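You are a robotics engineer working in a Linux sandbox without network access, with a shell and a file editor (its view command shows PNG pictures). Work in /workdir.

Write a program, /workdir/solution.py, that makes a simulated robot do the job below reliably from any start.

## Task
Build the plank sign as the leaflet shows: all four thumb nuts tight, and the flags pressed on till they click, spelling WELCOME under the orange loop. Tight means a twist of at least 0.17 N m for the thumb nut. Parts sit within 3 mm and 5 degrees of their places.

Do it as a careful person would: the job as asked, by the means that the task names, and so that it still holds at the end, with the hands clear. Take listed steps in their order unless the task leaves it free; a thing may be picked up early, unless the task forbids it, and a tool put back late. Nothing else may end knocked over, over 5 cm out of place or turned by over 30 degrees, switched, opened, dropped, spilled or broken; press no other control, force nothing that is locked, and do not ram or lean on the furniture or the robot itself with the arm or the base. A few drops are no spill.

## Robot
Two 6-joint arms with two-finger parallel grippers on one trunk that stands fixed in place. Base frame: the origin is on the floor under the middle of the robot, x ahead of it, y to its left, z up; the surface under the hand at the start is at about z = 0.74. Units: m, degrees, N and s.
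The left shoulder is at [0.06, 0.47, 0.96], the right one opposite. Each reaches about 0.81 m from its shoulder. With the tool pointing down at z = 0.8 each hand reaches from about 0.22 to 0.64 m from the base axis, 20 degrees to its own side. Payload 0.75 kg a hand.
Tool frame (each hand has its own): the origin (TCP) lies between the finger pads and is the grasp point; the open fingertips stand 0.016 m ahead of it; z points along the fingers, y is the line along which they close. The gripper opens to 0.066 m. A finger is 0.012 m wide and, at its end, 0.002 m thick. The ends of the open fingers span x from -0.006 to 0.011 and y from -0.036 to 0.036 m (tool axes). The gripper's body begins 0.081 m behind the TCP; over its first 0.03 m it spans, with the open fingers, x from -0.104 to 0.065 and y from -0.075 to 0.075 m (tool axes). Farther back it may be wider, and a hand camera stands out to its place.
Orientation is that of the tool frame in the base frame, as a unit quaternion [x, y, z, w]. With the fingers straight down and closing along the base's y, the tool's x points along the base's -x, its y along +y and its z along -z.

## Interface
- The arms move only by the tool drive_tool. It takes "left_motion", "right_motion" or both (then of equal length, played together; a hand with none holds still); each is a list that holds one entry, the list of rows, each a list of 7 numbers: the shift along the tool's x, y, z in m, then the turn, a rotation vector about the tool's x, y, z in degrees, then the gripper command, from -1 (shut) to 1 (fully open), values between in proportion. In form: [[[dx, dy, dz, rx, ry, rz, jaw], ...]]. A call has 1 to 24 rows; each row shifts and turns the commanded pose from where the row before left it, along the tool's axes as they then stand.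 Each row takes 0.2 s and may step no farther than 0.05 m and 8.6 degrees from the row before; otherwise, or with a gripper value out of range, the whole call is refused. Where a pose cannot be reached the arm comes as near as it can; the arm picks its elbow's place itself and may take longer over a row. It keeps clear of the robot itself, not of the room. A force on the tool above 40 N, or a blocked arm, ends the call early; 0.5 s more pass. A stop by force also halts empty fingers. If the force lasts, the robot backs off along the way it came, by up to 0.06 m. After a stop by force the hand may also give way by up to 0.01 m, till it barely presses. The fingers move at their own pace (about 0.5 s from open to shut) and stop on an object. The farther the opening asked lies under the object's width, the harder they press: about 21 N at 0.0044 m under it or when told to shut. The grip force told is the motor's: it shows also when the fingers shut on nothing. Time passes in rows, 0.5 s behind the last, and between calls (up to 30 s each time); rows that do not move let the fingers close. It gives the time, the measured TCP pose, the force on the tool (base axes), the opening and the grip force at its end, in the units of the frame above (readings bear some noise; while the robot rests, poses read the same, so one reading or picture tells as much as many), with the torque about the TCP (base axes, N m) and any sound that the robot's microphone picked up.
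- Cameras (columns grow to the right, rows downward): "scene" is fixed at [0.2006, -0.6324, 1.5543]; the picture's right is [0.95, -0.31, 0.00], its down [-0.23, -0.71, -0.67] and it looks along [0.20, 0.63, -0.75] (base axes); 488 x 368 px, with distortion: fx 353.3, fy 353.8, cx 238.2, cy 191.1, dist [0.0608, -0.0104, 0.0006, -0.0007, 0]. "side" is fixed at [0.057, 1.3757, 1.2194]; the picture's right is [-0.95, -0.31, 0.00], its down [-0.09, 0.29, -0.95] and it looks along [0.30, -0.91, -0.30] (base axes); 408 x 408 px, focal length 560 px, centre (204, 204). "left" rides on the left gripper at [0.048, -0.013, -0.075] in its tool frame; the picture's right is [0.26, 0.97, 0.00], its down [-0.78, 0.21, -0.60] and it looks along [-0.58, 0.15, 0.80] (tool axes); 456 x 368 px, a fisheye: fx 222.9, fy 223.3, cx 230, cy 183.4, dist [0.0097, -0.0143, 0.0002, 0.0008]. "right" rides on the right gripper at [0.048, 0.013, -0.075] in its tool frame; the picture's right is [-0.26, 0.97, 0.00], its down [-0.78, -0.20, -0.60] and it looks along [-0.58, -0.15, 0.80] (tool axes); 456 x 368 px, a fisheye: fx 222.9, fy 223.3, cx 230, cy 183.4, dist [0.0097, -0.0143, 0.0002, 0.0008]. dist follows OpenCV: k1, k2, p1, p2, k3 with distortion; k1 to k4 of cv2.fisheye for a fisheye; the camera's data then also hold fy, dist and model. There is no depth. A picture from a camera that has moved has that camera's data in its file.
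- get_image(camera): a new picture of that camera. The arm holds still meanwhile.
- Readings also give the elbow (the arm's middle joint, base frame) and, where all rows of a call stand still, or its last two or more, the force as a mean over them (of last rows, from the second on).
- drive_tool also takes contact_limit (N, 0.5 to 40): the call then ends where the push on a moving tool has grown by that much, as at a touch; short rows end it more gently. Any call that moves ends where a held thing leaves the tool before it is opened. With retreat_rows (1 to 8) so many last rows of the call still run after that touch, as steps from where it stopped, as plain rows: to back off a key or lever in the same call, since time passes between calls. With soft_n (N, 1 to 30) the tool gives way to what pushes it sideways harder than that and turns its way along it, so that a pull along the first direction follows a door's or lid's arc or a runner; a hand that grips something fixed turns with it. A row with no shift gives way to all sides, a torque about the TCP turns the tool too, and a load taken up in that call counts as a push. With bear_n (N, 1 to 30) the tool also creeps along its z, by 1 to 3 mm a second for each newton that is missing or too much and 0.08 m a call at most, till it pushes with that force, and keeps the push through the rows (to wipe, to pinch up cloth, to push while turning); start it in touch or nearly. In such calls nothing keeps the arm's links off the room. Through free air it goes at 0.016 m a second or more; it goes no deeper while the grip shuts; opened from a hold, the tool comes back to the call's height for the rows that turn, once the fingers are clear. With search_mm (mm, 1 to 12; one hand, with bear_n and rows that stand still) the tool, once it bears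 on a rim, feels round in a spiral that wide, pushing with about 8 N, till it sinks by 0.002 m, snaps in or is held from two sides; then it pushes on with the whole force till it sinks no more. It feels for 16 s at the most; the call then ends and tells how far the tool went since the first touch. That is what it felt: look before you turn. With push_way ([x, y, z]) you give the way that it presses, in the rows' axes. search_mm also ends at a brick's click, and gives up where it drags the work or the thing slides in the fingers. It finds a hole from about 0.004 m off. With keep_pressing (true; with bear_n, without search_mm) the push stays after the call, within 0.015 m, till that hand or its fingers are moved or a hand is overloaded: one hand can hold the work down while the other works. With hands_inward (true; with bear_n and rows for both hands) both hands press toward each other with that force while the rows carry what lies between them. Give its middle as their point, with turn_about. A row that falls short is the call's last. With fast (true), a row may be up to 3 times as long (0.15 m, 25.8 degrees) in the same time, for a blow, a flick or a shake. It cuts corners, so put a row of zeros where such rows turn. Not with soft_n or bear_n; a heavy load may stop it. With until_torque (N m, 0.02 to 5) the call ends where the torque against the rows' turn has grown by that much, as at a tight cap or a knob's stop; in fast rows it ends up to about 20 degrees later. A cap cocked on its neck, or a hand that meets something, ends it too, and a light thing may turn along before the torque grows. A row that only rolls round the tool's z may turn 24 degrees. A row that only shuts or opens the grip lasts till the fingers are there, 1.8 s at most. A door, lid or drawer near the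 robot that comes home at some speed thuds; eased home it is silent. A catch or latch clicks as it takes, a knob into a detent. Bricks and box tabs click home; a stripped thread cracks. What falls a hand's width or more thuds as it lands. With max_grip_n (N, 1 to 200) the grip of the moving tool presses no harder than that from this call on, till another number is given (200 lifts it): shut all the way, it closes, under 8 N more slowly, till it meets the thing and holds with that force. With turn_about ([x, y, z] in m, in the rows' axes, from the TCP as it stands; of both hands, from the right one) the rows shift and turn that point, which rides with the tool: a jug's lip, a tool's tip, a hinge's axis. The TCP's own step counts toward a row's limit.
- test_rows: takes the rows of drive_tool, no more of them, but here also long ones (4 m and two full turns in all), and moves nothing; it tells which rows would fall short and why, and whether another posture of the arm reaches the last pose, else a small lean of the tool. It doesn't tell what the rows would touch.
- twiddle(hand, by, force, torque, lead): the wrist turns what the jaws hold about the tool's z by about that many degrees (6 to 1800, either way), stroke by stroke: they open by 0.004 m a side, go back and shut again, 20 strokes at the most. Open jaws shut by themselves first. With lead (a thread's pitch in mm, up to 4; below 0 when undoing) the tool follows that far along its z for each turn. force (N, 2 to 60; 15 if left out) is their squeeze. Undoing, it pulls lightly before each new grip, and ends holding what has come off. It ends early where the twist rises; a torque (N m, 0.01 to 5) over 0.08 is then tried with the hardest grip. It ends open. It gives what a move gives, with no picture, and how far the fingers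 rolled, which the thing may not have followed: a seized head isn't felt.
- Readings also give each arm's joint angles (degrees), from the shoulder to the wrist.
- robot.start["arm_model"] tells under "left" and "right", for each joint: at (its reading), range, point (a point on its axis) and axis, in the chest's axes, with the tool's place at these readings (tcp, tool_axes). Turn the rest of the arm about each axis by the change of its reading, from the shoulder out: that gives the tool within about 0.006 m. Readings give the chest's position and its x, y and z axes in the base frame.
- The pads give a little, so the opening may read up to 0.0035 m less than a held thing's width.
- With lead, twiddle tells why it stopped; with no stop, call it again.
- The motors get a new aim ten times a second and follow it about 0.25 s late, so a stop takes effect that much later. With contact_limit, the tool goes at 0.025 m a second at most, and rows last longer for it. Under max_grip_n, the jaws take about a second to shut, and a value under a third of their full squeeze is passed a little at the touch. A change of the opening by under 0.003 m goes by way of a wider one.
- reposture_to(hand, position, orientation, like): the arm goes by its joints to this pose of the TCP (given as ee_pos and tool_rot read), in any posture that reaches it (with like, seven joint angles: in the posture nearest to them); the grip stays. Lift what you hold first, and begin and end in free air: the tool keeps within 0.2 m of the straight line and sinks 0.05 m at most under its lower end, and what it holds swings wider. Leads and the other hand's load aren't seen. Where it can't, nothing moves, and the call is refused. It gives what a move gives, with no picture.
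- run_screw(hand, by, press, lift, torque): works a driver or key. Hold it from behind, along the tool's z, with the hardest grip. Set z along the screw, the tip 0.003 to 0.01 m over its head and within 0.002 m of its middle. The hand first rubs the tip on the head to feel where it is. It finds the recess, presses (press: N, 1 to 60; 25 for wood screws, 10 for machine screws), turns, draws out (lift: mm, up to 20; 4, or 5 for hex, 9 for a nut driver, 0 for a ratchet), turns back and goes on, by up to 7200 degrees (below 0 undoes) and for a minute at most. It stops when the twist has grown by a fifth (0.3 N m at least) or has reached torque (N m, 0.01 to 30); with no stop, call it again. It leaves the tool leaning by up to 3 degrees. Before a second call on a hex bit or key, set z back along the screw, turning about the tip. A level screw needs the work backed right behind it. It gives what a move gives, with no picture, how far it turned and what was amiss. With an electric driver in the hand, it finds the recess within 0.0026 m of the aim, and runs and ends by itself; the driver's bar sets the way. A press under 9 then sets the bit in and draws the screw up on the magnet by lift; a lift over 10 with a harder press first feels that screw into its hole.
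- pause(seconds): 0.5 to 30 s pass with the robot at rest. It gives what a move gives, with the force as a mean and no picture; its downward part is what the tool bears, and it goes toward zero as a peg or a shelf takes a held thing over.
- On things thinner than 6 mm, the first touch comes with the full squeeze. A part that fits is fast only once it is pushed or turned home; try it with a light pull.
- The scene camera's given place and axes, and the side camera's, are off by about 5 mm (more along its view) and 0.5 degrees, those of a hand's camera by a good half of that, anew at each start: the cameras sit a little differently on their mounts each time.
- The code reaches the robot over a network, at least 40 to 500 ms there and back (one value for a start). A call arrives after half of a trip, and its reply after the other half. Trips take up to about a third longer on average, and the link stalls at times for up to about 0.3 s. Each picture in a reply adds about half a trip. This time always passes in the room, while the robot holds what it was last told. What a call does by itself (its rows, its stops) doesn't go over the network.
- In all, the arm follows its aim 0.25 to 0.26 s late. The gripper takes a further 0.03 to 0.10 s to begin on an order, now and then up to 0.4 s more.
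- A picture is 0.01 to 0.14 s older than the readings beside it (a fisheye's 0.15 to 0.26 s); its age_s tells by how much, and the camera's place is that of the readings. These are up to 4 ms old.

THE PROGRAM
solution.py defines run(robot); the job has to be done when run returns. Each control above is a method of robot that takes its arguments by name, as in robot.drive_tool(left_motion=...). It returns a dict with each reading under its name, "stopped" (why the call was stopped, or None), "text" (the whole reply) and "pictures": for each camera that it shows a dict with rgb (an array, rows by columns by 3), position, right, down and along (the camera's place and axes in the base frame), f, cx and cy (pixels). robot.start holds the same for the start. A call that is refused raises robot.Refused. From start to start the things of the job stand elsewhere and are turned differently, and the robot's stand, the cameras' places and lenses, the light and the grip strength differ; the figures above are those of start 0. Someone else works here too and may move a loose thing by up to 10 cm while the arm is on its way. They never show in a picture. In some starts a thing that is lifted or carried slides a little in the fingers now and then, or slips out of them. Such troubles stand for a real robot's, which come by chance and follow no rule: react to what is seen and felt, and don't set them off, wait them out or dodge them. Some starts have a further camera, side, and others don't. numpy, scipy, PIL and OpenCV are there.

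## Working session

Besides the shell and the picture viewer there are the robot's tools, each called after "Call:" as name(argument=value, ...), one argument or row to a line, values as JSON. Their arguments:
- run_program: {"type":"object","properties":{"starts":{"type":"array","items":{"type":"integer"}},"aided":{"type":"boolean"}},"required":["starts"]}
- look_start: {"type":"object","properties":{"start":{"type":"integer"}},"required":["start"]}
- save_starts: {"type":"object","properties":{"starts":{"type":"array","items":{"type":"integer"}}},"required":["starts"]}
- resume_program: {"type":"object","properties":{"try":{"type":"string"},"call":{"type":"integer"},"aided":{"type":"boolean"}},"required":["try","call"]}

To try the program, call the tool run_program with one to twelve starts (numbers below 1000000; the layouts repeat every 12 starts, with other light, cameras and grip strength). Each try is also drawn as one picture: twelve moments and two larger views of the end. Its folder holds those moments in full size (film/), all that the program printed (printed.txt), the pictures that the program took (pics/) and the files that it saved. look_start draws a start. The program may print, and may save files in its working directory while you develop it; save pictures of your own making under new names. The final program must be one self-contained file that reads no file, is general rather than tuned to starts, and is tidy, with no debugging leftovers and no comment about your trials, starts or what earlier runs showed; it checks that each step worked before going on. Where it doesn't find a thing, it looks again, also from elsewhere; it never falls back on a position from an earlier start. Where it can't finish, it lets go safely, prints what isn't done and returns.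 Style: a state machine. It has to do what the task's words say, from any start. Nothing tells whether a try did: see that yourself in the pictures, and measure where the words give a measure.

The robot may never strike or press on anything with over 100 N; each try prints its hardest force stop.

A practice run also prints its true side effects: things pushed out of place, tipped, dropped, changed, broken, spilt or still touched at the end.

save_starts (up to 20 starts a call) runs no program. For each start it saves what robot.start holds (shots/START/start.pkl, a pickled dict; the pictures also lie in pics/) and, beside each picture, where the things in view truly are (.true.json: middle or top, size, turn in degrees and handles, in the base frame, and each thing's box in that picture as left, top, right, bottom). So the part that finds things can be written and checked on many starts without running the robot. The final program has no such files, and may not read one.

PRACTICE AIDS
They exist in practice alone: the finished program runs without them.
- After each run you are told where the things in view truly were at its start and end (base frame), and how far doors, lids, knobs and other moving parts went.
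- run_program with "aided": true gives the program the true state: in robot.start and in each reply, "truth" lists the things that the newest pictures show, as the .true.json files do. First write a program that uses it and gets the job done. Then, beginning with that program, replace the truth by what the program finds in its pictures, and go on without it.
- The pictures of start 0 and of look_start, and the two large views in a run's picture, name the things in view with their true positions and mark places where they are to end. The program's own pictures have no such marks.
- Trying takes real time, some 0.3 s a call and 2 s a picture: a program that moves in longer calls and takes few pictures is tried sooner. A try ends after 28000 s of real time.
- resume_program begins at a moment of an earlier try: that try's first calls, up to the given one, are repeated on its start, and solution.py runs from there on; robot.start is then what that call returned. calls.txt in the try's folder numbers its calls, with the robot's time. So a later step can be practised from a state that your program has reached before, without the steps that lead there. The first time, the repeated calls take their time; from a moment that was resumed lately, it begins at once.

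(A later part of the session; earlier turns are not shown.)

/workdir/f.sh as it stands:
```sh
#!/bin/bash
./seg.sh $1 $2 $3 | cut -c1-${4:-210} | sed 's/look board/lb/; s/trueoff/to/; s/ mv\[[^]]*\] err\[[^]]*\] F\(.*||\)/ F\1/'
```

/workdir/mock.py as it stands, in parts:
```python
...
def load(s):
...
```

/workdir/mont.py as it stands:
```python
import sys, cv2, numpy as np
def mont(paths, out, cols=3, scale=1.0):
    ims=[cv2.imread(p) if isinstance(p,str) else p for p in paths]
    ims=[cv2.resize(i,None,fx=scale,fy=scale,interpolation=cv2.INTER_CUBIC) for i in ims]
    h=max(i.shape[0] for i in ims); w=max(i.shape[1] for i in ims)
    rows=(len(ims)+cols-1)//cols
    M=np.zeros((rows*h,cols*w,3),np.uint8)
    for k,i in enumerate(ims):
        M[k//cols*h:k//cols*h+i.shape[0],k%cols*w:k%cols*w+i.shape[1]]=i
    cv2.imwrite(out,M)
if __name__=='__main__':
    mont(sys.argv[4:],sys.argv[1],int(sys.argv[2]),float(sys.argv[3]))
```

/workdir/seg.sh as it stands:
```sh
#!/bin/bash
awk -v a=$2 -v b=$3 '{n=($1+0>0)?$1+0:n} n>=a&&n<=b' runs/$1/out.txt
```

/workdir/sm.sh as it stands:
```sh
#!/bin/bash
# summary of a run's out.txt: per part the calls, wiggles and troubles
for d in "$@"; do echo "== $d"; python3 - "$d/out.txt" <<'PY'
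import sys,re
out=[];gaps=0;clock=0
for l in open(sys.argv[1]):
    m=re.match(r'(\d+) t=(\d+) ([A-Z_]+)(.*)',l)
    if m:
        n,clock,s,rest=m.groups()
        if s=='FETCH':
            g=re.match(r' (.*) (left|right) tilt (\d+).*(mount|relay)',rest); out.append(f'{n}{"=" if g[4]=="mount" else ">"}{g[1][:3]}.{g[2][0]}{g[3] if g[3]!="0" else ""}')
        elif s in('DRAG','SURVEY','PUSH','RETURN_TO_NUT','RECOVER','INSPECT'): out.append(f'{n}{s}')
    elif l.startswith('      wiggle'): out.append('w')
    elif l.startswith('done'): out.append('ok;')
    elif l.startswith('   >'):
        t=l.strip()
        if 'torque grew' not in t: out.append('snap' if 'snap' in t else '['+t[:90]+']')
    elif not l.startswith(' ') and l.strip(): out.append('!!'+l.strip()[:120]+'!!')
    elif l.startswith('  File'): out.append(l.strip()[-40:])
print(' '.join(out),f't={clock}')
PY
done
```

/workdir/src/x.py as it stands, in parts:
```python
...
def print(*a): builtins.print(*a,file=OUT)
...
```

View /tmp/a.png

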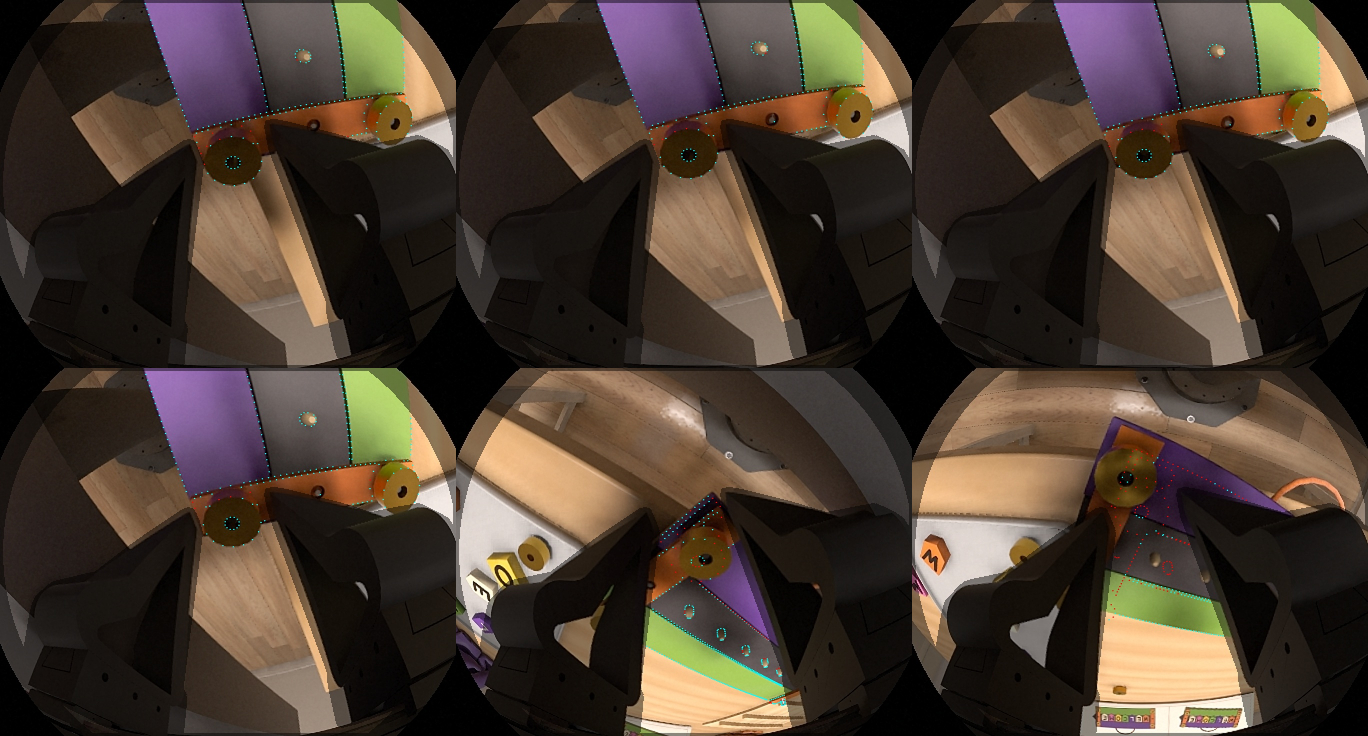

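```bash
cd /workdir; ./f.sh 031_start14 440 585 170 | grep -v "gaps\|shut" | cut -c1-150
```

```text
  441 lb m0.83/20 mv[-0.2 0.2 1.0 0.1] err[0.6 1.2 0.9 0.5] F[-4.7 7.6 1.8]
  447 lb m1.00/8 F[0.6 1.3 3.7] || nut m0.77/12 err[-2.1 -0.6 1.2 0.0] to[1.0 1.5 33.5 0.0] tilt 0
447 t=804 THREAD
  449 lb m1.00/8 F[0.8 1.2 3.4] || nut m1.00/12 err[-2.0 -0.5 1.2 0.0] to[1.0 1.5 15.5 0.0] tilt 0
  451 lb m0.91/8 F[-6.9 -7.0 2.9] || nut m1.00/12 err[-1.5 -0.2 1.6 0.0] to[0.1 0.4 12.5 0.0] tilt 0
  457 lb m1.00/8 F[3.1 3.4 1.9] || nut m1.00/12 err[-1.8 -0.4 1.2 0.0] to[0.1 0.4 12.5 0.0] tilt 0
  465 lb m1.00/8 F[3.5 1.7 -6.4] || nut m1.00/12 err[-1.6 -0.3 1.6 0.0] to[1.1 0.5 13.5 0.0] tilt 0
      wiggle 12 left 3.9 F[1.8 2.6 9.2]
  478 lb m0.91/8 F[1.8 2.6 9.2] || nut m1.00/12 err[-1.4 -0.7 1.4 0.0] to[1.1 0.5 5.5 0.0] tilt 0
478 t=883 START_NUT
  480 lb m0.91/8 F[-0.3 -0.2 4.4] || nut m1.00/19 err[-1.2 -1.1 1.2 0.0] to[1.1 0.5 5.5 0.0] tilt 0
      roll -163 lag -0.06 tq -0.04 w37.2 p[357.9 -151.9 788.1] F[4.2 4.7 -1.0]
484 t=891 RUN_DOWN
      roll 163 lag 0.04 tq -0.07 w23.5 p[356.6 -151.3 790.5] F[-2.1 -2.9 -0.2]
  487 lb m0.00/0 F[-3.2 -3.3 -1.6] || nut m1.00/19 err[-2.3 -1.3 0.7 0.0] to[1.0 1.5 4.5 0.0] tilt 0
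      roll -163 lag -0.04 tq -0.08 w37.4 p[354.6 -152.3 789.3] F[2.1 1.2 -3.7]
      roll 163 lag 0.10 tq -0.03 w22.3 p[356.6 -151.8 789.9] F[2.4 1.8 -2.3]
  494 lb m0.00/0 F[0.3 -1.1 -0.8] || nut m1.00/19 err[-1.3 -0.5 -0.4 0.0] to[0.1 0.4 4.5 0.0] tilt 0
      roll -163 lag -0.07 tq -0.02 w37.4 p[357.4 -149.0 792.0] F[1.1 0.8 -0.7]
      roll 163 lag 0.06 tq 0.02 w22.3 p[355.3 -152.5 789.6] F[-2.8 -3.2 -4.1]
  501 lb m0.00/0 F[-2.9 -3.4 -2.8] || nut m0.95/19 err[-2.2 0.8 0.2 0.0] to[1.1 -1.1 3.5 0.0] tilt 0
      roll -163 lag -0.05 tq -0.06 w37.4 p[354.7 -150.1 791.5] F[-1.1 -2.5 -0.5]
      roll 163 lag 0.07 tq 0.02 w22.3 p[353.6 -153.7 785.9] F[0.9 0.0 -2.1]
  510 lb m0.00/0 F[4.3 4.8 -1.6] || nut m1.00/19 err[-2.0 -0.0 0.5 0.0] to[1.1 -0.1 2.5 0.0] tilt 0
      roll -163 lag 0.02 tq -0.05 w37.4 p[353.2 -149.6 790.7] F[0.9 0.1 -1.5]
      roll 163 lag 0.12 tq -0.02 w22.3 p[353.7 -152.3 788.5] F[-2.1 -2.6 -2.0]
  518 lb m0.00/0 F[-3.0 -3.5 -1.5] || nut m1.00/19 err[-2.0 -0.1 0.5 0.0] to[1.1 -0.1 1.5 0.0] tilt 0
      roll -163 lag 0.00 tq -0.07 w37.2 p[352.4 -152.8 787.9] F[5.5 6.0 -2.8]
      roll 163 lag 0.07 tq -0.04 w22.3 p[352.8 -152.3 789.6] F[-2.1 -3.5 0.0]
  525 lb m0.00/0 F[0.2 -0.9 -2.4] || nut m1.00/19 err[-2.0 -1.1 0.7 0.0] to[1.0 0.9 0.5 0.0] tilt 0
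      roll -163 lag -0.02 tq -0.07 w37.2 p[352.0 -153.1 789.2] F[4.9 4.8 -1.1]
      roll 163 lag -0.01 tq -0.04 w22.8 p[349.0 -152.8 787.7] F[1.9 2.5 -3.2]
  531 lb m0.00/0 F[1.8 1.2 -3.0] || nut m1.00/19 err[-2.3 -0.3 -0.0 0.0] to[1.0 0.4 -0.5 0.0] tilt 0
      roll -163 lag -0.03 tq -0.06 w36.7 p[348.3 -153.0 787.4] F[3.1 3.5 -1.5]
   >535  | stopped in row 10 (right hand): the held thing left the tool; the commanded pose is now the measured
      roll 163 lag 0.00 tq 0.07 w0.0 p[336.4 -139.6 788.6] F[-1.0 -0.8 0.1]
535 t=1008 TIGHTEN
  540 lb m0.73/34 F[1.6 1.3 -0.1] || nut m0.90/21 err[0.4 -0.3 0.1 0.0] to[0.5 0.5 -0.5 0.0] tilt 0
      roll -163 lag -0.05 tq -0.09 w37.0 p[336.5 -161.3 788.7] F[0.6 1.6 -4.2]
      roll -159 lag -0.01 tq 0.01 w24.0 p[333.9 -164.0 787.8] F[-2.0 -5.1 -1.4]
      roll -155 lag -0.09 tq -0.02 w23.5 p[333.9 -163.8 787.9] F[-0.6 -1.4 -1.7]
      roll -151 lag -0.08 tq -0.06 w23.3 p[333.8 -163.8 787.9] F[1.4 0.9 -1.5]
553 t=1031 RUN_DOWN
   >554  | stopped in row 4 (right hand): the torque grew by the amount asked; the commanded pose is now the me
      roll 163 lag 0.00 tq -0.02 w22.3 p[334.6 -163.4 788.0] F[1.0 1.6 -0.4]
554 t=1032 TIGHTEN
  558 lb m1.00/11 F[1.3 1.4 -0.5] || nut m0.95/18 err[-1.1 0.7 -1.0 0.0] to[1.3 0.0 -0.5 0.0] tilt 0
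      roll -163 lag -0.06 tq -0.11 w37.4 p[329.1 -163.6 790.4] F[2.3 3.3 -1.1]
      roll -159 lag 0.12 tq 0.07 w24.0 p[328.8 -165.8 789.7] F[0.8 -0.4 -0.7]
      roll -155 lag 0.07 tq -0.01 w23.8 p[328.8 -165.6 789.7] F[3.1 1.9 -0.3]
      roll -151 lag 0.02 tq -0.05 w23.5 p[328.5 -165.5 789.9] F[-0.8 0.3 -0.3]
      roll -147 lag -0.03 tq -0.06 w22.8 p[328.5 -165.4 789.9] F[0.3 -0.2 -0.5]
      roll -143 lag -0.01 tq -0.04 w22.6 p[328.4 -165.6 790.1] F[-4.9 -5.2 -0.7]
      roll -139 lag 0.20 tq 0.15 w22.3 p[328.1 -165.5 790.1] F[0.9 -0.4 0.7]
      roll -135 lag 0.36 tq 0.43 w22.6 p[327.9 -165.3 790.2] F[-3.2 -4.2 0.1]
574 t=1057 VERIFY
  582 lb m0.78/6 F[1.8 1.5 4.1] || nut m1.00/20 err[0.2 -0.3 0.5 0.0] to[0.3 -0.1 -0.5 0.0] tilt 0
done: nut
582 t=1076 CHOOSE
582 t=1076 FETCH nut right tilt 0 open 16 cost 0.3 from [405.7 -362.7 757.3] to [247.0 -154.1 778.6] mount
  584 look nut m0.93/20 mv[1.8 -0.4 -3.1 0.0] err[1.5 -1.2 -2.3 0.0] F[-0.6 0.6 2.8]
```

```bash
cd /workdir; ./f.sh 031_start15 1195 1212 200 | grep -v "shut" ; echo; ./f.sh 031_start15 1328 1346 200; echo;  ./f.sh 031_start22 985 1012 200; echo; ./f.sh 031_start19 1390 1412 200
```

```text
  1203 lb m1.00/2 F[0.3 -0.1 2.1] || C m0.98/47 err[0.3 -1.1 0.3 0.3] to[0.2 1.5 1.0 0.0] tilt 1
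      gaps [0.4 0.3 1.3] [0.4 0.3 1.3] hand [-1.3 0.2 -1.3 0.3 -0.7 -0.1] w44.7
1203 t=2641 PRESS
   >1205 heard: snap | 
   >1206 heard: pop | 
1207 t=2647 VERIFY
  1210 lb m1.00/2 F[2.3 -4.5 -3.6] || C m0.95/55 err[-0.1 -1.3 0.0 0.2] to[0.2 1.5 0.0 0.0] tilt 0
done: C
1210 t=2651 CHOOSE
1210 t=2651 FETCH O right tilt 0 open 16 cost 5.0 from [379.8 -297.6 755.9] to [309.0 16.5 773.3] relay

  1336 lb m0.00/0 F[0.0 -1.1 1.8] || E m1.00/47 
      gaps [-1.6 0.6 2.2] [-1.6 0.6 2.2] hand [-1.0 -0.2 -0.8 -0.3 -0.8 -0.6] w44.7
1336 t=2945 PRESS
   >1338 heard: snap | 
   >1339 heard: pop | 
1340 t=2951 VERIFY
  1343 lb m0.80/4 F[11.3 16.0 -2.5] || E m0.98/55 
done: E
1343 t=2955 CHOOSE
1343 t=2955 INSPECT
  1346 lb m1.00/2 mv[-0.6 -1.1 1.5 0.0] err[-0.1 -1.0 0.1 -0.5] F[-7.6 8.2 0.6]

  985 lb m1.00/2 F[4.3 -5.3 -4.6] || W m0.98/42 err[0.2 0.1 -0.4 -0.1] to[-0.4 -1.3 12.0 0.0] tilt 1
      gaps [-0.2 -1.1 11.6] [-0.2 -1.1 11.6] hand [0.8 0.3 -0.5 -0.1 -0.3 -0.2] w44.8
      wiggle 11 left 0.0 F[-1.3 0.7 0.9]
  997 lb m1.00/2 F[-1.3 0.7 0.9] || W m1.00/41 err[-0.9 0.5 -0.2 -0.2] to[0.6 -1.2 2.0 0.0] tilt 1
      gaps [-0.3 -0.7 1.8] [-0.3 -0.7 1.8] hand [0.7 0.4 -0.4 0.1 -0.3 -0.2] w44.8
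997 t=2124 PRESS
   >999 heard: snap | 
   >1000 heard: pop | 
1001 t=2130 VERIFY
  1004 lb m1.00/1 F[4.7 -4.9 -6.3] || W m1.00/55 err[-0.8 0.8 0.0 -0.5] to[0.6 -1.2 0.0 0.0] tilt 0
done: W
1004 t=2134 CHOOSE
1004 t=2134 FETCH E right tilt 8 open 16 cost 5.5 from [502.8 -498.7 751.8] to [360.8 8.4 773.9] relay
  1007 look E m0.93/61 mv[2.7 -0.8 -1.0 -0.0]  F[2.5 -0.3 4.6]
  1009 look E m0.93/61 mv[0.4 -0.2 0.3 -0.3]  F[-9.2 0.7 3.7]
      shut 44.8 of 46.0 F[-2.3 0.0 2.8]
1012 t=2151 RELAY

  1391 lb m1.00/2 F[0.1 0.1 -5.1] || E m1.00/42 
      gaps [0.8 -0.3 11.0] [0.8 -0.3 11.0] hand [-1.4 -0.3 1.4 0.8 -0.1 0.4] w45.0
      wiggle 5 left -1.1 F[1.7 4.6 1.9]
  1397 lb m1.00/2 F[1.7 4.6 1.9] || E m1.00/31 
      gaps [-0.3 -0.4 1.2] [-0.3 -0.4 1.2] hand [-1.4 -0.3 1.2 0.5 -0.0 0.2] w45.0
1397 t=2912 PRESS
   >1399 heard: snap | 
   >1400 heard: pop | 
   >1401 heard: snap | 
1401 t=2918 VERIFY
  1404 lb m1.00/1 F[8.8 13.8 -4.6] || E m0.91/55 
done: E
1404 t=2921 CHOOSE
1404 t=2921 INSPECT
  1407 lb m1.00/2 mv[-0.9 -1.5 0.0 -0.3] err[-3.4 -1.0 -0.0 -0.2] F[-7.6 8.3 1.7]
  1410 lb m1.00/2 mv[-0.2 0.8 0.3 0.1] err[-3.7 -0.2 0.3 -0.1] F[-6.4 11.2 0.8]
1410 t=2939 REPORT
the sign is built
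```

```bash
cd /workdir; ./sm.sh runs/031_start17 runs/031_start22 runs/031_start23 runs/031_start18| sed 's/stopped in row [0-9]* (\([a-z]*\) hand)/\1/g; s/; the commanded pose[^]!]*//g' | cut -c1-1800; python3 - <<'E'
import pickle,glob
for f in sorted(glob.glob('/workdir/runs/031_start19/l1397*')):
    for l in pickle.load(open(f,'rb')): print({k:v for k,v in l['reply'].items() if not k.startswith(('left','right','chest','pictures','truth','text'))}, l['reply']['text'][-60:])
E
```

```text
== runs/031_start17
0SURVEY 44DRAG 59DRAG 73DRAG 87=pur.l [>95  | left: the held thing left the tool] !!present: left: the held thing left the tool!! 95RECOVER 101SURVEY 142=pur.l !!fetch: the fingers missed the purple plank!! 150RECOVER 153SURVEY 194=pur.l8 !!fetch: the fingers missed the purple plank!! 202RECOVER 206SURVEY 247=pur.l8 !!fetch: the fingers missed the purple plank!! 255RECOVER 259SURVEY 300=pur.l !!fetch: the fingers missed the purple plank!! 308RECOVER t=636
== runs/031_start22
0SURVEY 44>O.r8 58>nut.l 71DRAG 84>M.r 94>nut.r 105DRAG 122DRAG 137=pur.l w ok; 191=bla.l w ok; 246=gre.l w ok; 301=str.l w w w w ok; 359>str.l 369=str.r w ok; 396=nut.l w ok; 510>nut.r 521=nut.l [>532  | left: the held thing left the tool] !!present: left: the held thing left the tool!! 532RECOVER 538SURVEY 579=nut.l w [>678  | left: the held thing left the tool] ok; 700=nut.r w w [>829  | right: the held thing left the tool] ok; 849=nut.r w [>933  | right: the held thing left the tool] ok; 957>W.r24 968=W.l w snap [>1000 heard: pop |] ok; 1004>E.r8 1018=E.l w snap ok; 1072>L.r37 !!fetch: the L is not where it was!! 1075RECOVER 1078SURVEY 1119DRAG 1130DRAG 1143DRAG 1154DRAG 1165DRAG 1177DRAG 1189DRAG !!choose: no hand has a way to go on with the L!! 1200RECOVER 1203SURVEY !!choose: no hand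 has a way to go on with the L!! 1244RECOVER 1247SURVEY !!choose: no hand has a way to go on with the L!! 1288RECOVER t=2677
== runs/031_start23
0SURVEY 44>C.r !!fetch: the C is not where it was!! 46RECOVER 49SURVEY 90>C.r 99DRAG 112DRAG 125DRAG 136DRAG 151=pur.l w ok; 209=bla.l w w ok; 304=gre.l8 w w w ok; 396>str.l8 408=str.r w ok; 435=str.l w ok; 461=nut.r [>471  | right: the held thing left the tool] !!present: right: the held thing left the tool!! 471RECOVER 477SURVEY 518=nut.r w !!thread: the nut does not go on!! 582RECOVER 590SURVEY 631=nut.r w ok; 751>nut.r16 760=nut.r w ok; 867>nut.l16 !!fetch: the nut is not where it was!! 870RECOVER 873SURVEY 914>nut.r 924=nut.l [>932  | left: the held thing left the tool] !!present: left: the held thing left the tool!! 932RECOVER t=2012
== runs/031_start18
0SURVEY !!survey: not all parts are to be seen!! 44RECOVER 47SURVEY 88>nut.r 99>nut.r 110>nut.r24 122DRAG 137DRAG 153=pur.l w w ok; 253>bla.l 265=bla.l w ok; 326=gre.l w w ok; 404=str.l w ok; 432>str.l 444=str.r w ok; 485>nut.r 496=nut.l w [>596  | left: the held thing left the tool] ok; 621>nut.r 634=nut.l w w !!run_down: the nut is not on its stud!! 746RECOVER 751SURVEY 792RETURN_TO_NUT [>815  | left: the held thing left the tool] ok; 838=nut.r w ok; 981>nut.r8 993=nut.r w [>1103  | right: the held thing left the tool] ok; 1123>W.r 1135=W.l w snap ok; 1205>E.r 1216=E.l w snap ok; 1267>L.r 1278=L.l w snap ok; 1324=C.r16 snap w ok; 1367DRAG 1381DRAG 1396DRAG 1407DRAG 1419DRAG 1432DRAG t=3308
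{'stopped': None, 'clock': 2914.0} st axes: [[1.0, 0.0, 0.0], [0.0, 1.0, 0.0], [0.0, 0.0, 1.0]]
{'stopped': None, 'clock': 2915.6, 'heard': 'snap'} .0, 0.0, 0.0], [0.0, 1.0, 0.0], [0.0, 0.0, 1.0]]
heard: snap
{'stopped': None, 'clock': 2916.7, 'heard': 'pop'} 1.0, 0.0, 0.0], [0.0, 1.0, 0.0], [0.0, 0.0, 1.0]]
heard: pop
{'stopped': None, 'clock': 2917.7, 'heard': 'snap'} .0, 0.0, 0.0], [0.0, 1.0, 0.0], [0.0, 0.0, 1.0]]
heard: snap
```

```bash
cd /workdir; ./f.sh 031_start17 87 152 200; python3 mont.py /tmp/a.png 3 0.5 runs/031_start17/o0091.jpg runs/031_start17/o0145.jpg runs/031_start17/o0147.jpg $(ls runs/031_start17/film/* | tail -1); ls runs/031_start17/o0[01]*; ls runs/031_start17/*.png
```

```text
  87 lb m0.96/114 mv[-1.2 -0.2 -0.9 -0.2] err[-4.2 3.5 -0.5 0.5] F[0.9 1.2 -7.0]
87 t=166 CHOOSE
87 t=166 FETCH purple plank left tilt 0 open 16 cost 0.2 from [465.0 366.2 764.5] to [321.3 48.5 761.5] mount
  90 look purple m1.00/139 mv[2.2 0.2 -0.9 -0.0] err[-5.9 5.4 -0.4 1.2] F[-8.0 2.6 2.3]
  92 look purple m1.00/136 mv[1.7 0.2 0.6 -0.1] err[-4.2 5.6 0.2 1.2] F[1.7 0.0 4.6]
      shut 39.8 of 41.0 F[-4.5 1.6 3.8]
94 t=178 PRESENT
   >95  | stopped in row 16 (left hand): the held thing left the tool; the commanded pose is now the measured 
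present: stopped in row 16 (left hand): the held thing left the tool; the commanded pose is now the measured one
95 t=182 RECOVER
101 t=190 SURVEY
    bo m0.92 L m0.98 O m0.96 E m0.98 E m0.99 C m0.96 W m0.94 M m0.94 pu m0.98 st m0.97 bl m0.96 st m0.98 gr m0.97 nu m0.98 nu m0.90 nu m0.90 nu m0.93 cpu 51
142 t=249 CHOOSE
142 t=249 FETCH purple plank left tilt 0 open 16 cost 0.2 from [374.8 165.4 776.2] to [320.8 47.2 762.7] mount
  145 look purple m1.00/136 mv[0.9 1.3 0.8 -0.1] err[-6.3 4.7 1.0 -0.4] F[-5.0 4.8 0.8]
  147 look purple m0.99/133 mv[-0.3 -1.4 -0.8 -0.0] err[-6.6 3.3 0.2 -0.4] F[1.0 -2.8 3.7]
      shut 23.2 of 41.0 F[-2.7 3.6 11.7]
fetch: the fingers missed the purple plank
150 t=298 RECOVER
runs/031_start17/o0047.jpg
runs/031_start17/o0049.jpg
runs/031_start17/o0059.jpg
runs/031_start17/o0061.jpg
runs/031_start17/o0063.jpg
runs/031_start17/o0073.jpg
runs/031_start17/o0076.jpg
runs/031_start17/o0079.jpg
runs/031_start17/o0087.jpg
runs/031_start17/o0090.jpg
runs/031_start17/o0092.jpg
runs/031_start17/o0145.jpg
runs/031_start17/o0147.jpg
runs/031_start17/o0198.jpg
runs/031_start17/film.png[ WARN:0@0.008] global loadsave.cpp:275 findDecoder imread_('runs/031_start17/o0091.jpg'): can't open/read file: check file path/integrity
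Traceback (most recent call last):
  File "/workdir/mont.py", line 12, in <module>
    mont(sys.argv[4:],sys.argv[1],int(sys.argv[2]),float(sys.argv[3]))
    ~~~~^^^^^^^^^^^^^^^^^^^^^^^^^^^^^^^^^^^^^^^^^^^^^^^^^^^^^^^^^^^^^^
  File "/workdir/mont.py", line 4, in mont
    ims=[cv2.resize(i,None,fx=scale,fy=scale,interpolation=cv2.INTER_CUBIC) for i in ims]
         ~~~~~~~~~~^^^^^^^^^^^^^^^^^^^^^^^^^^^^^^^^^^^^^^^^^^^^^^^^^^^^^^^^
cv2.error: OpenCV(4.12.0) /io/opencv/modules/imgproc/src/resize.cpp:4208: error: (-215:Assertion failed) !ssize.empty() in function 'resize'
```

```bash
cd /workdir; python3 mont.py /tmp/a.png 2 0.7 runs/031_start17/o0092.jpg runs/031_start17/o0145.jpg runs/031_start17/o0147.jpg runs/031_start17/o0198.jpg;  ./f.sh 031_start17 194 310 200 | grep -v "bo m"
```

```text
194 t=365 CHOOSE
194 t=365 FETCH purple plank left tilt 8 open 16 cost 1.0 from [371.8 165.9 776.7] to [319.8 47.8 762.8] mount
  198 look purple m0.98/168 mv[0.5 -0.3 -1.4 0.1] err[-6.7 2.6 -0.7 -0.8] F[-6.5 8.4 1.4]
  200 look purple m0.99/150 mv[0.5 0.4 0.8 -0.0] err[-6.2 3.0 0.1 -0.9] F[0.8 -2.4 3.8]
      shut 23.0 of 41.0 F[0.2 0.8 13.4]
fetch: the fingers missed the purple plank
202 t=413 RECOVER
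206 t=421 SURVEY
247 t=481 CHOOSE
247 t=481 FETCH purple plank left tilt 8 open 16 cost 1.1 from [368.3 167.5 776.4] to [318.7 48.1 762.6] mount
  251 look purple m0.97/145 mv[0.9 1.5 -0.8 -0.1] err[-6.8 4.0 -0.5 -1.1] F[-7.6 6.8 2.2]
  253 look purple m0.98/131 mv[0.6 -0.0 0.5 -0.0] err[-6.2 4.0 0.0 -1.2] F[2.7 -1.8 5.0]
      shut 24.0 of 41.0 F[-2.8 2.3 13.7]
fetch: the fingers missed the purple plank
255 t=525 RECOVER
259 t=533 SURVEY
300 t=593 CHOOSE
300 t=593 FETCH purple plank left tilt 0 open 16 cost 0.3 from [365.5 169.7 776.2] to [317.6 49.2 762.3] mount
  304 look purple m0.96/171 mv[-0.4 -0.9 -1.2 -0.1] err[-6.9 2.8 -0.9 -0.5] F[-6.8 7.8 1.2]
  306 look purple m0.99/156 mv[0.4 0.5 0.7 0.0] err[-6.5 3.3 -0.3 -0.6] F[1.9 -1.4 4.7]
      shut 23.5 of 41.0 F[0.3 0.1 12.7]
fetch: the fingers missed the purple plank
308 t=636 RECOVER
```

View /tmp/a.png

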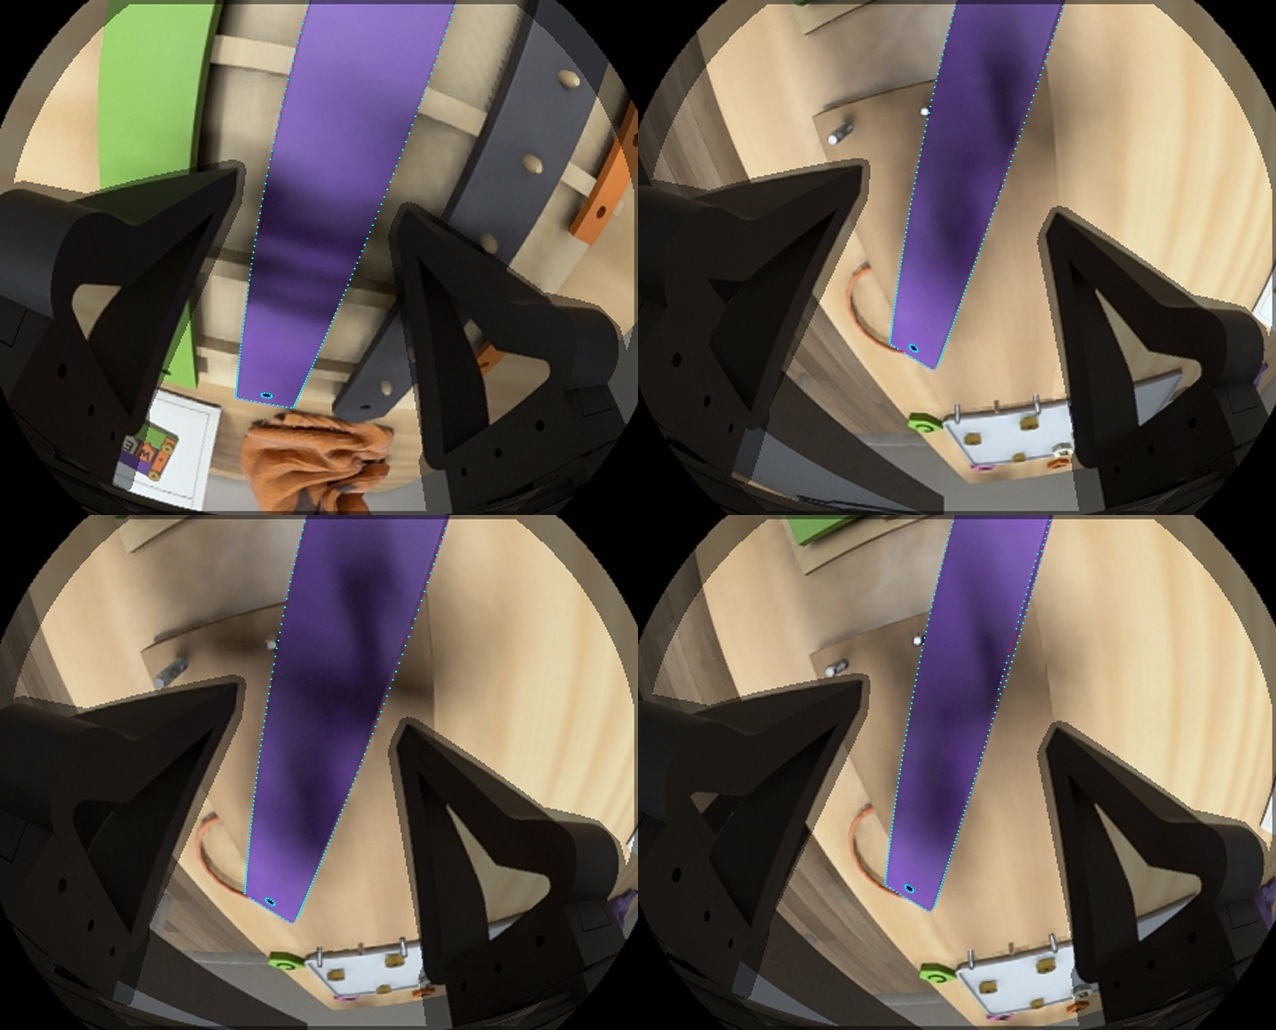

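```bash
cd /workdir; cat cases.py | head -30; cat src/fit.py
```

```text
exec(open('dev.py').read()); exec(open('src/x.py').read()); import io
from builtins import print
class Tape:
    Refused=KeyError; start={}
    def __init__(s,log): s.log=list(log)
    def __getattr__(s,n): return lambda **k: s.log.pop(0)
def case(path):
    blob,pics=pickle.load(open(path,'rb')); u=Get(io.BytesIO(blob)); u.robot=Spy(Tape(pics)); u.robot.truth=pics[-1].get('truth'); return u.load()
def run_case(path):
    b,arm,thing,watcher,extra,*more=case(path); ok=True
    try: _look(b,arm,thing,watcher,extra,*more)
    except Trouble: ok=False
    return b,arm,thing,extra,ok
def error(b,thing,view):
    r=true_of(b.robot.truth,thing); rb=true_of(b.robot.truth,b.scene.board)
    if not r or not rb: return np.full(4,np.nan)
    T,U=inv(b.scene.board.T)@thing.seen_in(view),inv(rb[1])@r[1]; sym={PLANK:2,STRAP:2,NUT:0}.get(thing.shape,1)
    return np.r_[(T-U)[:3,3]/MM,wrapped((heading(T)-heading(U))*sym)/sym/DEG if sym else 0]
def pick(run,a,b): return [p for p in sorted(glob.glob(f'runs/{run}/k*.pkl')) if a<=int(p[-8:-4])<=b]
OUTLINE, FOOT, CREASE, IN_HOLE, ON_POST = range(5)


def tint(rgb):
    """Colour apart from brightness: red against green, and blue against green."""
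    light = np.log(np.maximum(rgb, 0) + 10)
    return np.stack([light[..., 0] - light[..., 1], light[..., 2] - light[..., 1]], -1)


def edge_points(shape, eye, focal, holes=True):
    """Points on the edges that are seen from the eye: place, tangent, a point just inside, kind, blur in pixels."""
    rows = []

    def add(P, tangent, inward, kind, doubt=0.0):
        rows.append(np.c_[P, np.broadcast_to(tangent, P.shape), P + 0.2 * MM * inward, np.full(len(P), kind),
                          np.broadcast_to(doubt, len(P))])

    def pixels(P, step, tangent):
        ray = P - eye
        across = np.cross(ray, tangent)
        return focal * np.abs(across @ step) / np.linalg.norm(across, axis=1) / np.linalg.norm(ray, axis=1)

    for a, side, length, normal in zip(shape.outline, shape.sides, shape.lengths, lift(shape.normals)):
        count = max(1, int(length / (3 * MM)))
        P = lift(a + side * ((np.arange(count) + 0.5) / count)[:, None])
        tangent = lift(side / length)
        if (eye - P[0]) @ normal < 0:
            add(P, tangent, -normal, OUTLINE)
            continue
        wall = pixels(P, UP * shape.height, tangent)
        wide = wall > 3.5
        add(P[wide], tangent, -normal, CREASE)
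        add(P[wide] - UP * shape.height, tangent, UP, FOOT, 0.3)
        add(P[~wide] - UP * shape.height * 0.6, tangent, -normal, OUTLINE, wall[~wide] * 0.6)
    around = lift(ring(1.0, 12))
    for centre in shape.holes if holes else ():
        add(lift(centre) + around * shape.hole_radius, np.cross(UP, around), around, IN_HOLE)
    for x, y, height, tip in shape.posts:
        levels, radii = np.array([0, height - 2 * (POST - tip), height]), np.array([POST, POST, tip])
        ray = unit([x, y, height / 2] - eye)
        side = unit(np.cross(UP, ray))
        normals = np.delete(ring(1.0, 12), (0, 6), 0) @ [side, np.cross(ray, side)]
        span = np.linalg.norm(normals[:, :2], axis=1, keepdims=True)
        outermost = (levels * normals[:, 2:] + radii * span).argmax(1)
        add(lift([x, y] + radii[outermost, None] * normals[:, :2] / span, levels[outermost]), np.cross(ray, normals),
            -normals, ON_POST, 0.3)
        shank = np.arange(1 * MM, levels[1], 1.5 * MM / np.hypot(*ray[:2]))
        for outward in (side, -side):
            add(lift(np.tile([x, y], (len(shank), 1)), shank) + outward * POST, np.cross(ray, side), -outward, ON_POST)
    rows = np.vstack(rows)
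    return rows[:, :3], rows[:, 3:6], rows[:, 6:9], rows[:, 9].astype(int), rows[:, 10]


def find_edges(view, X, tangents, inner, reach, masked=True):
    """Looks across each expected edge; gives its strongest steps with the colours on both sides."""
    at = view.project(X)
    along = view.project(X + 0.2 * MM * tangents) - at
    spacing = np.linalg.norm(along, axis=1) * 15
    along /= np.linalg.norm(along, axis=1)[:, None] + 1e-12
    normal = np.c_[along[:, 1], -along[:, 0]]
    normal *= np.where(((view.project(inner) - at) * normal).sum(1) > 0, -1, 1)[:, None]
    steps = np.arange(-reach - 2.5, reach + 2.6, 0.5)
    line = at[:, None] + steps[:, None] * normal[:, None]
    colour = sum(sample(view.rgb, line + k * along[:, None], cv2.INTER_CUBIC) for k in (-1.2, 0, 1.2)) / 3
    clear = (sample(view.clear, line)[:, 5:-5] > 0.99) | (not masked)
    light = np.sqrt(np.maximum(colour, 0) + 10)
    strength = np.linalg.norm(light[:, 7:-3] - light[:, 3:-7], axis=2)
    soft = np.minimum(np.linalg.norm(light[:, 10:] - light[:, 7:-3], axis=2),
                      np.linalg.norm(light[:, 3:-7] - light[:, :-10], axis=2))
    peak = np.zeros_like(clear)
    peak[:, 1:-1] = (strength[:, 1:-1] > strength[:, :-2]) & (strength[:, 1:-1] >= strength[:, 2:])
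    sharp = np.maximum(strength - 0.8 * soft, 0) * (peak & clear)
    best = np.argsort(-sharp, 1)[:, :max(4, reach // 4)].clip(1, strength.shape[1] - 2)
    row = np.arange(len(X))[:, None]
    rise = np.linalg.norm(colour[:, 7:-3] - colour[:, 3:-7], axis=2)
    a, b, c = (rise[row, best + k] for k in (-1, 0, 1))
    offset = steps[5:-5][best] + 0.25 * np.clip((a - c) / np.minimum(a - 2 * b + c, -1e-9), -3, 3)
    return dict(at=at, normal=normal, offset=offset, strength=sharp[row, best], spacing=spacing,
                inside=colour[row, best + 1], outside=colour[row, best + 9])


class Edges:
    """The edges of one thing in one picture."""

    def __init__(self, view, thing, others, reach):
        self.view, self.thing, self.count = view, thing, 0
        frame = inv(view.T) @ thing.seen_in(view)
        eye = inv(frame)[:3, 3]
        if eye[2] < 0.01:
            return
        P, tangent, inner, kind, doubt = edge_points(thing.shape, eye, view.f[0], not thing.mounted)
        X = apply(frame, P)
        keep = (X[:, 2] > 0.02) & (sample(view.clear, view.project(X)) > 0.99)
        for other in others:
            if other is not thing and keep.any() and not (other.name == 'hand' and other.parent is view.arm):
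                into = inv(other.seen_in(view)) @ view.T
                keep &= ~other.shape.hides(into[:3, 3], apply(into, X), 1.5 * MM)
        self.count = int(keep.sum())
        if not self.count:
            return
        self.P, self.kind, self.doubt = P[keep], kind[keep], doubt[keep]
        found = find_edges(view, X[keep], tangent[keep] @ frame[:3, :3].T, apply(frame, inner[keep]), reach)
        self.normal = found['normal']
        self.place = (found['at'] * self.normal).sum(1)[:, None] + found['offset']
        self.share = np.where(self.kind < IN_HOLE, np.minimum(1, found['spacing'] / 4), 0.7)
        self.counted = self.share * (np.isin(self.kind, (OUTLINE, IN_HOLE)) | (thing.shape is not NUT))
        self.merit = self.judge(found, frame)
        self.noise = view.grain / (found['strength'] + 1e-3)

    def judge(self, found, frame):
        view, thing = self.view, self.thing
        inside, outside = tint(found['inside']), tint(found['outside'])
        merit = np.minimum(found['strength'] / (3 * view.grain), 1) ** 2 * np.sqrt(found['strength'])
        face = view.project(apply(frame, self.P[self.kind <= CREASE] * [0.8, 0.6, 0]))
        face = face[sample(view.clear, face) > 0.99] if len(face) else face
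        brighter = found['inside'].sum(2) > found['outside'].sum(2)
        if thing.shape is BOARD:
            greyer = (inside - outside) @ [-0.6, 0.8]
            gates = [1, 1.05 - brighter, 0.05 + brighter, 1, np.clip(0.3 + greyer * 6, 0.05, 1)]
            return merit * np.choose(self.kind[:, None], gates)
        if len(face) > 3:
            own = np.median(tint(sample(view.rgb, face)), axis=0)
            spread = 0.12 + 0.3 * np.linalg.norm(own)
            like_in, like_out = (np.exp(-0.5 * ((side - own) ** 2).sum(2) / spread ** 2) for side in (inside, outside))
            outline = 0.03 + like_in * (1.05 - like_out)
            brass = np.clip((inside - outside) @ [3, -5], 0, 1)
            gates = [outline, outline, 0.03 + 0.5 * like_in * like_out, like_in * brighter, like_out * brass]
            merit = merit * np.choose(self.kind[:, None], gates)
        return merit

    def misses(self):
        """Distances in pixels to the edges found, how they change with a shift, and the points in the base frame."""
        view = self.view
        world = apply(self.thing.seen_in(view), self.P)
        X = apply(inv(view.T), world)
        at = (view.project(X) * self.normal).sum(1)
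        slope = np.stack([(view.project(X + 1e-5 * axis) * self.normal).sum(1) - at for axis in view.T[:3, :3]], 1)
        return at[:, None] - self.place, slope / 1e-5, world

    def equations(self, slack):
        """The same for the best edge at each point, weighted by the trust in it."""
        miss, slope, world = self.misses()
        variance = 0.16 + self.doubt[:, None] ** 2 + np.minimum(self.noise, 3) ** 2
        near = 1 / (1 + miss ** 2 / (slack ** 2 + 2 * variance))
        vote = self.merit * near ** 2
        row, best = np.arange(len(miss)), vote.argmax(1)
        trust = vote[row, best] / (vote.sum(1) + 0.02) * near[row, best] ** 2
        self.miss = miss[row, best]
        self.hit = (np.abs(self.miss) < 1.2 + self.doubt) & (self.merit[row, best] > 0.08)
        weight = np.sqrt(self.share * trust / (variance[row, best] + 0.1 * slack ** 2))
        return self.miss * weight, slope * weight[:, None], world


def jump(view, things, others, reach=32):
    """The pose of the first thing, which bears the rest, after the level shift and turn that most edges vote for."""
    root = things[0]
    groups = [group for group in (Edges(view, thing, others, reach) for thing in things) if group.count]
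    if not groups:
        return root.local
    miss, slope, world = (np.concatenate(column) for column in zip(*(group.misses() for group in groups)))
    merit = np.concatenate([np.minimum(group.merit, 1) * group.share[:, None] for group in groups])
    steps = np.arange(-reach, reach + 1)
    votes = (merit[..., None] * np.exp(-0.5 * ((miss[..., None] + steps) / 1.8) ** 2)).max(1)
    votes[:, [0, -1]] = 0
    frame = root.base_in(view)[:3, :3]
    lever = np.c_[slope @ frame[:, :2], np.cross(world - root.seen_in(view)[:3, 3], slope) @ frame[:, 2]]
    spread, fine = root.spread[[0, 1, 5]], np.array([1, 1, 1.6 / root.shape.radius]) * MM
    counts = (2.5 * spread / fine).astype(int)
    trials = (np.indices(2 * counts + 1).reshape(3, -1).T - counts) * fine
    score = np.zeros(len(trials))
    for row, change in zip(votes, lever):
        score += row.take((trials @ change + reach + 0.5).astype(int), mode='clip')
    x, y, yaw = trials[(score * (1 - 0.01 * ((trials / spread) ** 2).sum(1))).argmax()]
    return shifted(root.local, np.array([x, y, 0, 0, 0, yaw]))


def adjust(views, things, reaches, others=(), shared=None):
    """Moves the things, and a little the cameras, till the modelled edges lie on those in the pictures.

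    shared maps an arm to the spread of the unknowns that all of its pictures have in common (see View.lever).
    """
    shared = shared or {}
    slots, size = {}, 0
    for key, width in [(t, 6) for t in things] + [(v, 6) for v in views] + [(a, len(s)) for a, s in shared.items()]:
        slots[key] = slice(size, size + width)
        size += width
    common = {arm: np.zeros(len(spread)) for arm, spread in shared.items()}
    own = {view: np.zeros(6) for view in views}
    for view in views:
        view.correct(np.zeros(6))
    for reach in reaches:
        groups = [Edges(view, thing, list(things) + list(others), reach) for view in views for thing in things]
        groups = [group for group in groups if group.count]
        for slack in np.geomspace(0.7 * reach, max(0.2 * reach, 0.5), 4):
            H, g = np.zeros((size, size)), np.zeros(size)

            def add(where, J, r):
                H[np.ix_(where, where)] += J.T @ J
                g[where] += J.T @ r

            index = np.arange(size)
            for thing in things:
                add(index[slots[thing]], *thing.expectation())
            for view in views:
                add(index[slots[view]], np.diag(1 / view.spread), own[view] / view.spread)
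            for arm, spread in shared.items():
                add(index[slots[arm]], np.diag(1 / spread), common[arm] / spread)
            for group in groups:
                r, slope, world = group.equations(slack)
                view, thing, blocks = group.view, group.thing, []
                while thing in slots:
                    frame = thing.base_in(view)[:3, :3]
                    arm = world - thing.seen_in(view)[:3, 3]
                    blocks.append((thing, np.c_[slope @ frame, np.cross(arm, slope) @ frame]))
                    thing = thing.parent
                if view.arm is None or thing is not view.arm:
                    J = -np.c_[slope, np.cross(world - view.tool[:3, 3], slope)]
                    blocks += [(view, J)] + ([(view.arm, J @ view.lever)] if view.arm in shared else [])
                add(np.concatenate([index[slots[key]] for key, _ in blocks]), np.hstack([J for _, J in blocks]), r)
            step = -np.linalg.solve(H, g)
            for thing in things:
                thing.local = shifted(thing.local, step[slots[thing]])
            for arm in shared:
                common[arm] += step[slots[arm]]
            for view in views:
                own[view] += step[slots[view]]
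                view.correct(own[view] + (view.lever @ common[view.arm] if view.arm in shared else 0))
    covariance = np.linalg.inv(H)
    for thing in things:
        mine = [group for group in groups if group.thing is thing]
        thing.support = sum(group.counted.sum() for group in mine)
        thing.match = sum((group.counted * group.hit).sum() for group in mine) / max(thing.support, 1e-6)
        thing.error = np.sqrt(np.diag(covariance)[slots[thing]])
    for view in views:
        view.groups = [group for group in groups if group.view is view]
        view.error = np.sqrt(np.diag(covariance)[slots[view]])
    return common


def track(views, group, fitted, others):
    """Fits things from where they are expected, or from farther off if that fits clearly better.

    The first of the group bears the rest of it. Gives the share of the group's edges that were seen.
    """
    def fit(poses):
        for thing, local in zip(fitted, poses):
            thing.local = local
        adjust(views, fitted, (10, 7, 5, 3, 3), others)
        support = sum(thing.support for thing in group)
        return sum(thing.support * thing.match for thing in group) / (support + 1), [thing.local for thing in fitted]

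    near = [thing.local for thing in fitted]
    far = [jump(views[0], group, fitted + others)] + near[1:]
    leap = np.abs(difference(far[0], near[0])) @ [1, 1, 0, 0, 0, group[0].shape.radius]
    far_share, far = fit(far) if leap > 2.5 * MM else (0, None)
    share = fit(near)[0]
    return fit(far)[0] if far_share > share + 0.03 else share


class Thing:
    """Something on the table. Its pose is kept in the frame of its parent: the table (None), the board or a hand."""

    def __init__(self, name, shape, local, parent=None):
        self.name, self.shape, self.parent, self.mounted = name, shape, parent, False
        self.score = self.support = self.match = 0.0
        self.lay(local)

    def base_in(self, view):
        return np.eye(4) if self.parent is None else self.parent.seen_in(view)

    def seen_in(self, view):
        return self.base_in(view) @ self.local

    @property
    def T(self):
        return self.seen_in(None)

    @property
    def corners(self):
        return apply(self.T, lift(self.shape.outline))

    def distance(self, places):
        """How far places lie outside its outline, seen from above."""
        T = self.T
        return self.shape.distance(apply(inv(T), lift(np.asarray(places)[..., :2], T[2, 3])))

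    def lay(self, local):
        """Gives it a pose, and takes the height and slant of that pose as those at which it rests."""
        self.local, self.rest = local, inv(level(local, 0)) @ local

    def expect(self, local, spread):
        self.local, self.expected, self.spread = local, local, np.array(spread) * UNITS

    def expect_resting(self, spread):
        self.expect(level(self.local, 0) @ self.rest, spread)

    def expectation(self):
        return np.diag(1 / self.spread), difference(self.local, self.expected) / self.spread


FINGER_EDGES = np.array([[(9.34, 2.67, 15), (16.33, 15.58, -18)], [(8, 0, 16.12), (-2.5, 0, 15.16)],
                         [(-0.5, 0, 15), (-11.74, 3.02, -17)]]) * MM


def mount_shift(views):
    """How far a hand's camera sits from its given place, from the outlines of the open fingers in its pictures."""
    share = np.linspace(0.15, 0.85, 10)[:, None, None]
    ends = FINGER_EDGES + [0, views[0].width / 2, 0]
    points = (ends[:, 0] * (1 - share) + ends[:, 1] * share).reshape(-1, 3)
    tangents = np.tile([unit(b - a) for a, b in ends], (len(share), 1))
    inner = points + 0.005 * ([3 * MM, 4 * MM + views[0].width / 2, 0] - points)
    points, tangents, inner = (np.vstack([a, a * [1, -1, 1]]) for a in (points, tangents, inner))
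    mount, shift = views[0].arm.nominal_mount, np.zeros(3)
    for reach in (22, 14, 8, 4, 3):
        frame = inv(pose(None, shift) @ mount)
        X, slopes, misses = apply(frame, points), [], []
        for view in views:
            found = find_edges(view, X, tangents @ frame[:3, :3].T, apply(frame, inner), reach, masked=False)
            dark = found['inside'].sum(2)
            merit = found['strength'] * (found['inside'].max(2) < 80) * (found['outside'].sum(2) > 2 * dark)
            row, best = np.arange(len(X)), merit.argmax(1)
            slope = np.stack([((view.project(X - 1e-5 * axis) - found['at']) * found['normal']).sum(1) / 1e-5
                              for axis in frame[:3, :3].T], 1)
            good = merit[row, best] > 1
            slopes.append(slope[good])
            misses.append(found['offset'][row, best][good])
        slope, miss, step = np.vstack(slopes), np.concatenate(misses), np.zeros(3)
        for slack in np.geomspace(reach, 0.5, 6):
            weighted = slope / (1 + ((miss - slope @ step) / slack) ** 2)[:, None] ** 2
            step = np.linalg.solve(weighted.T @ slope + np.eye(3) * 1e5, weighted.T @ miss)
        shift += step
    return shift
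```

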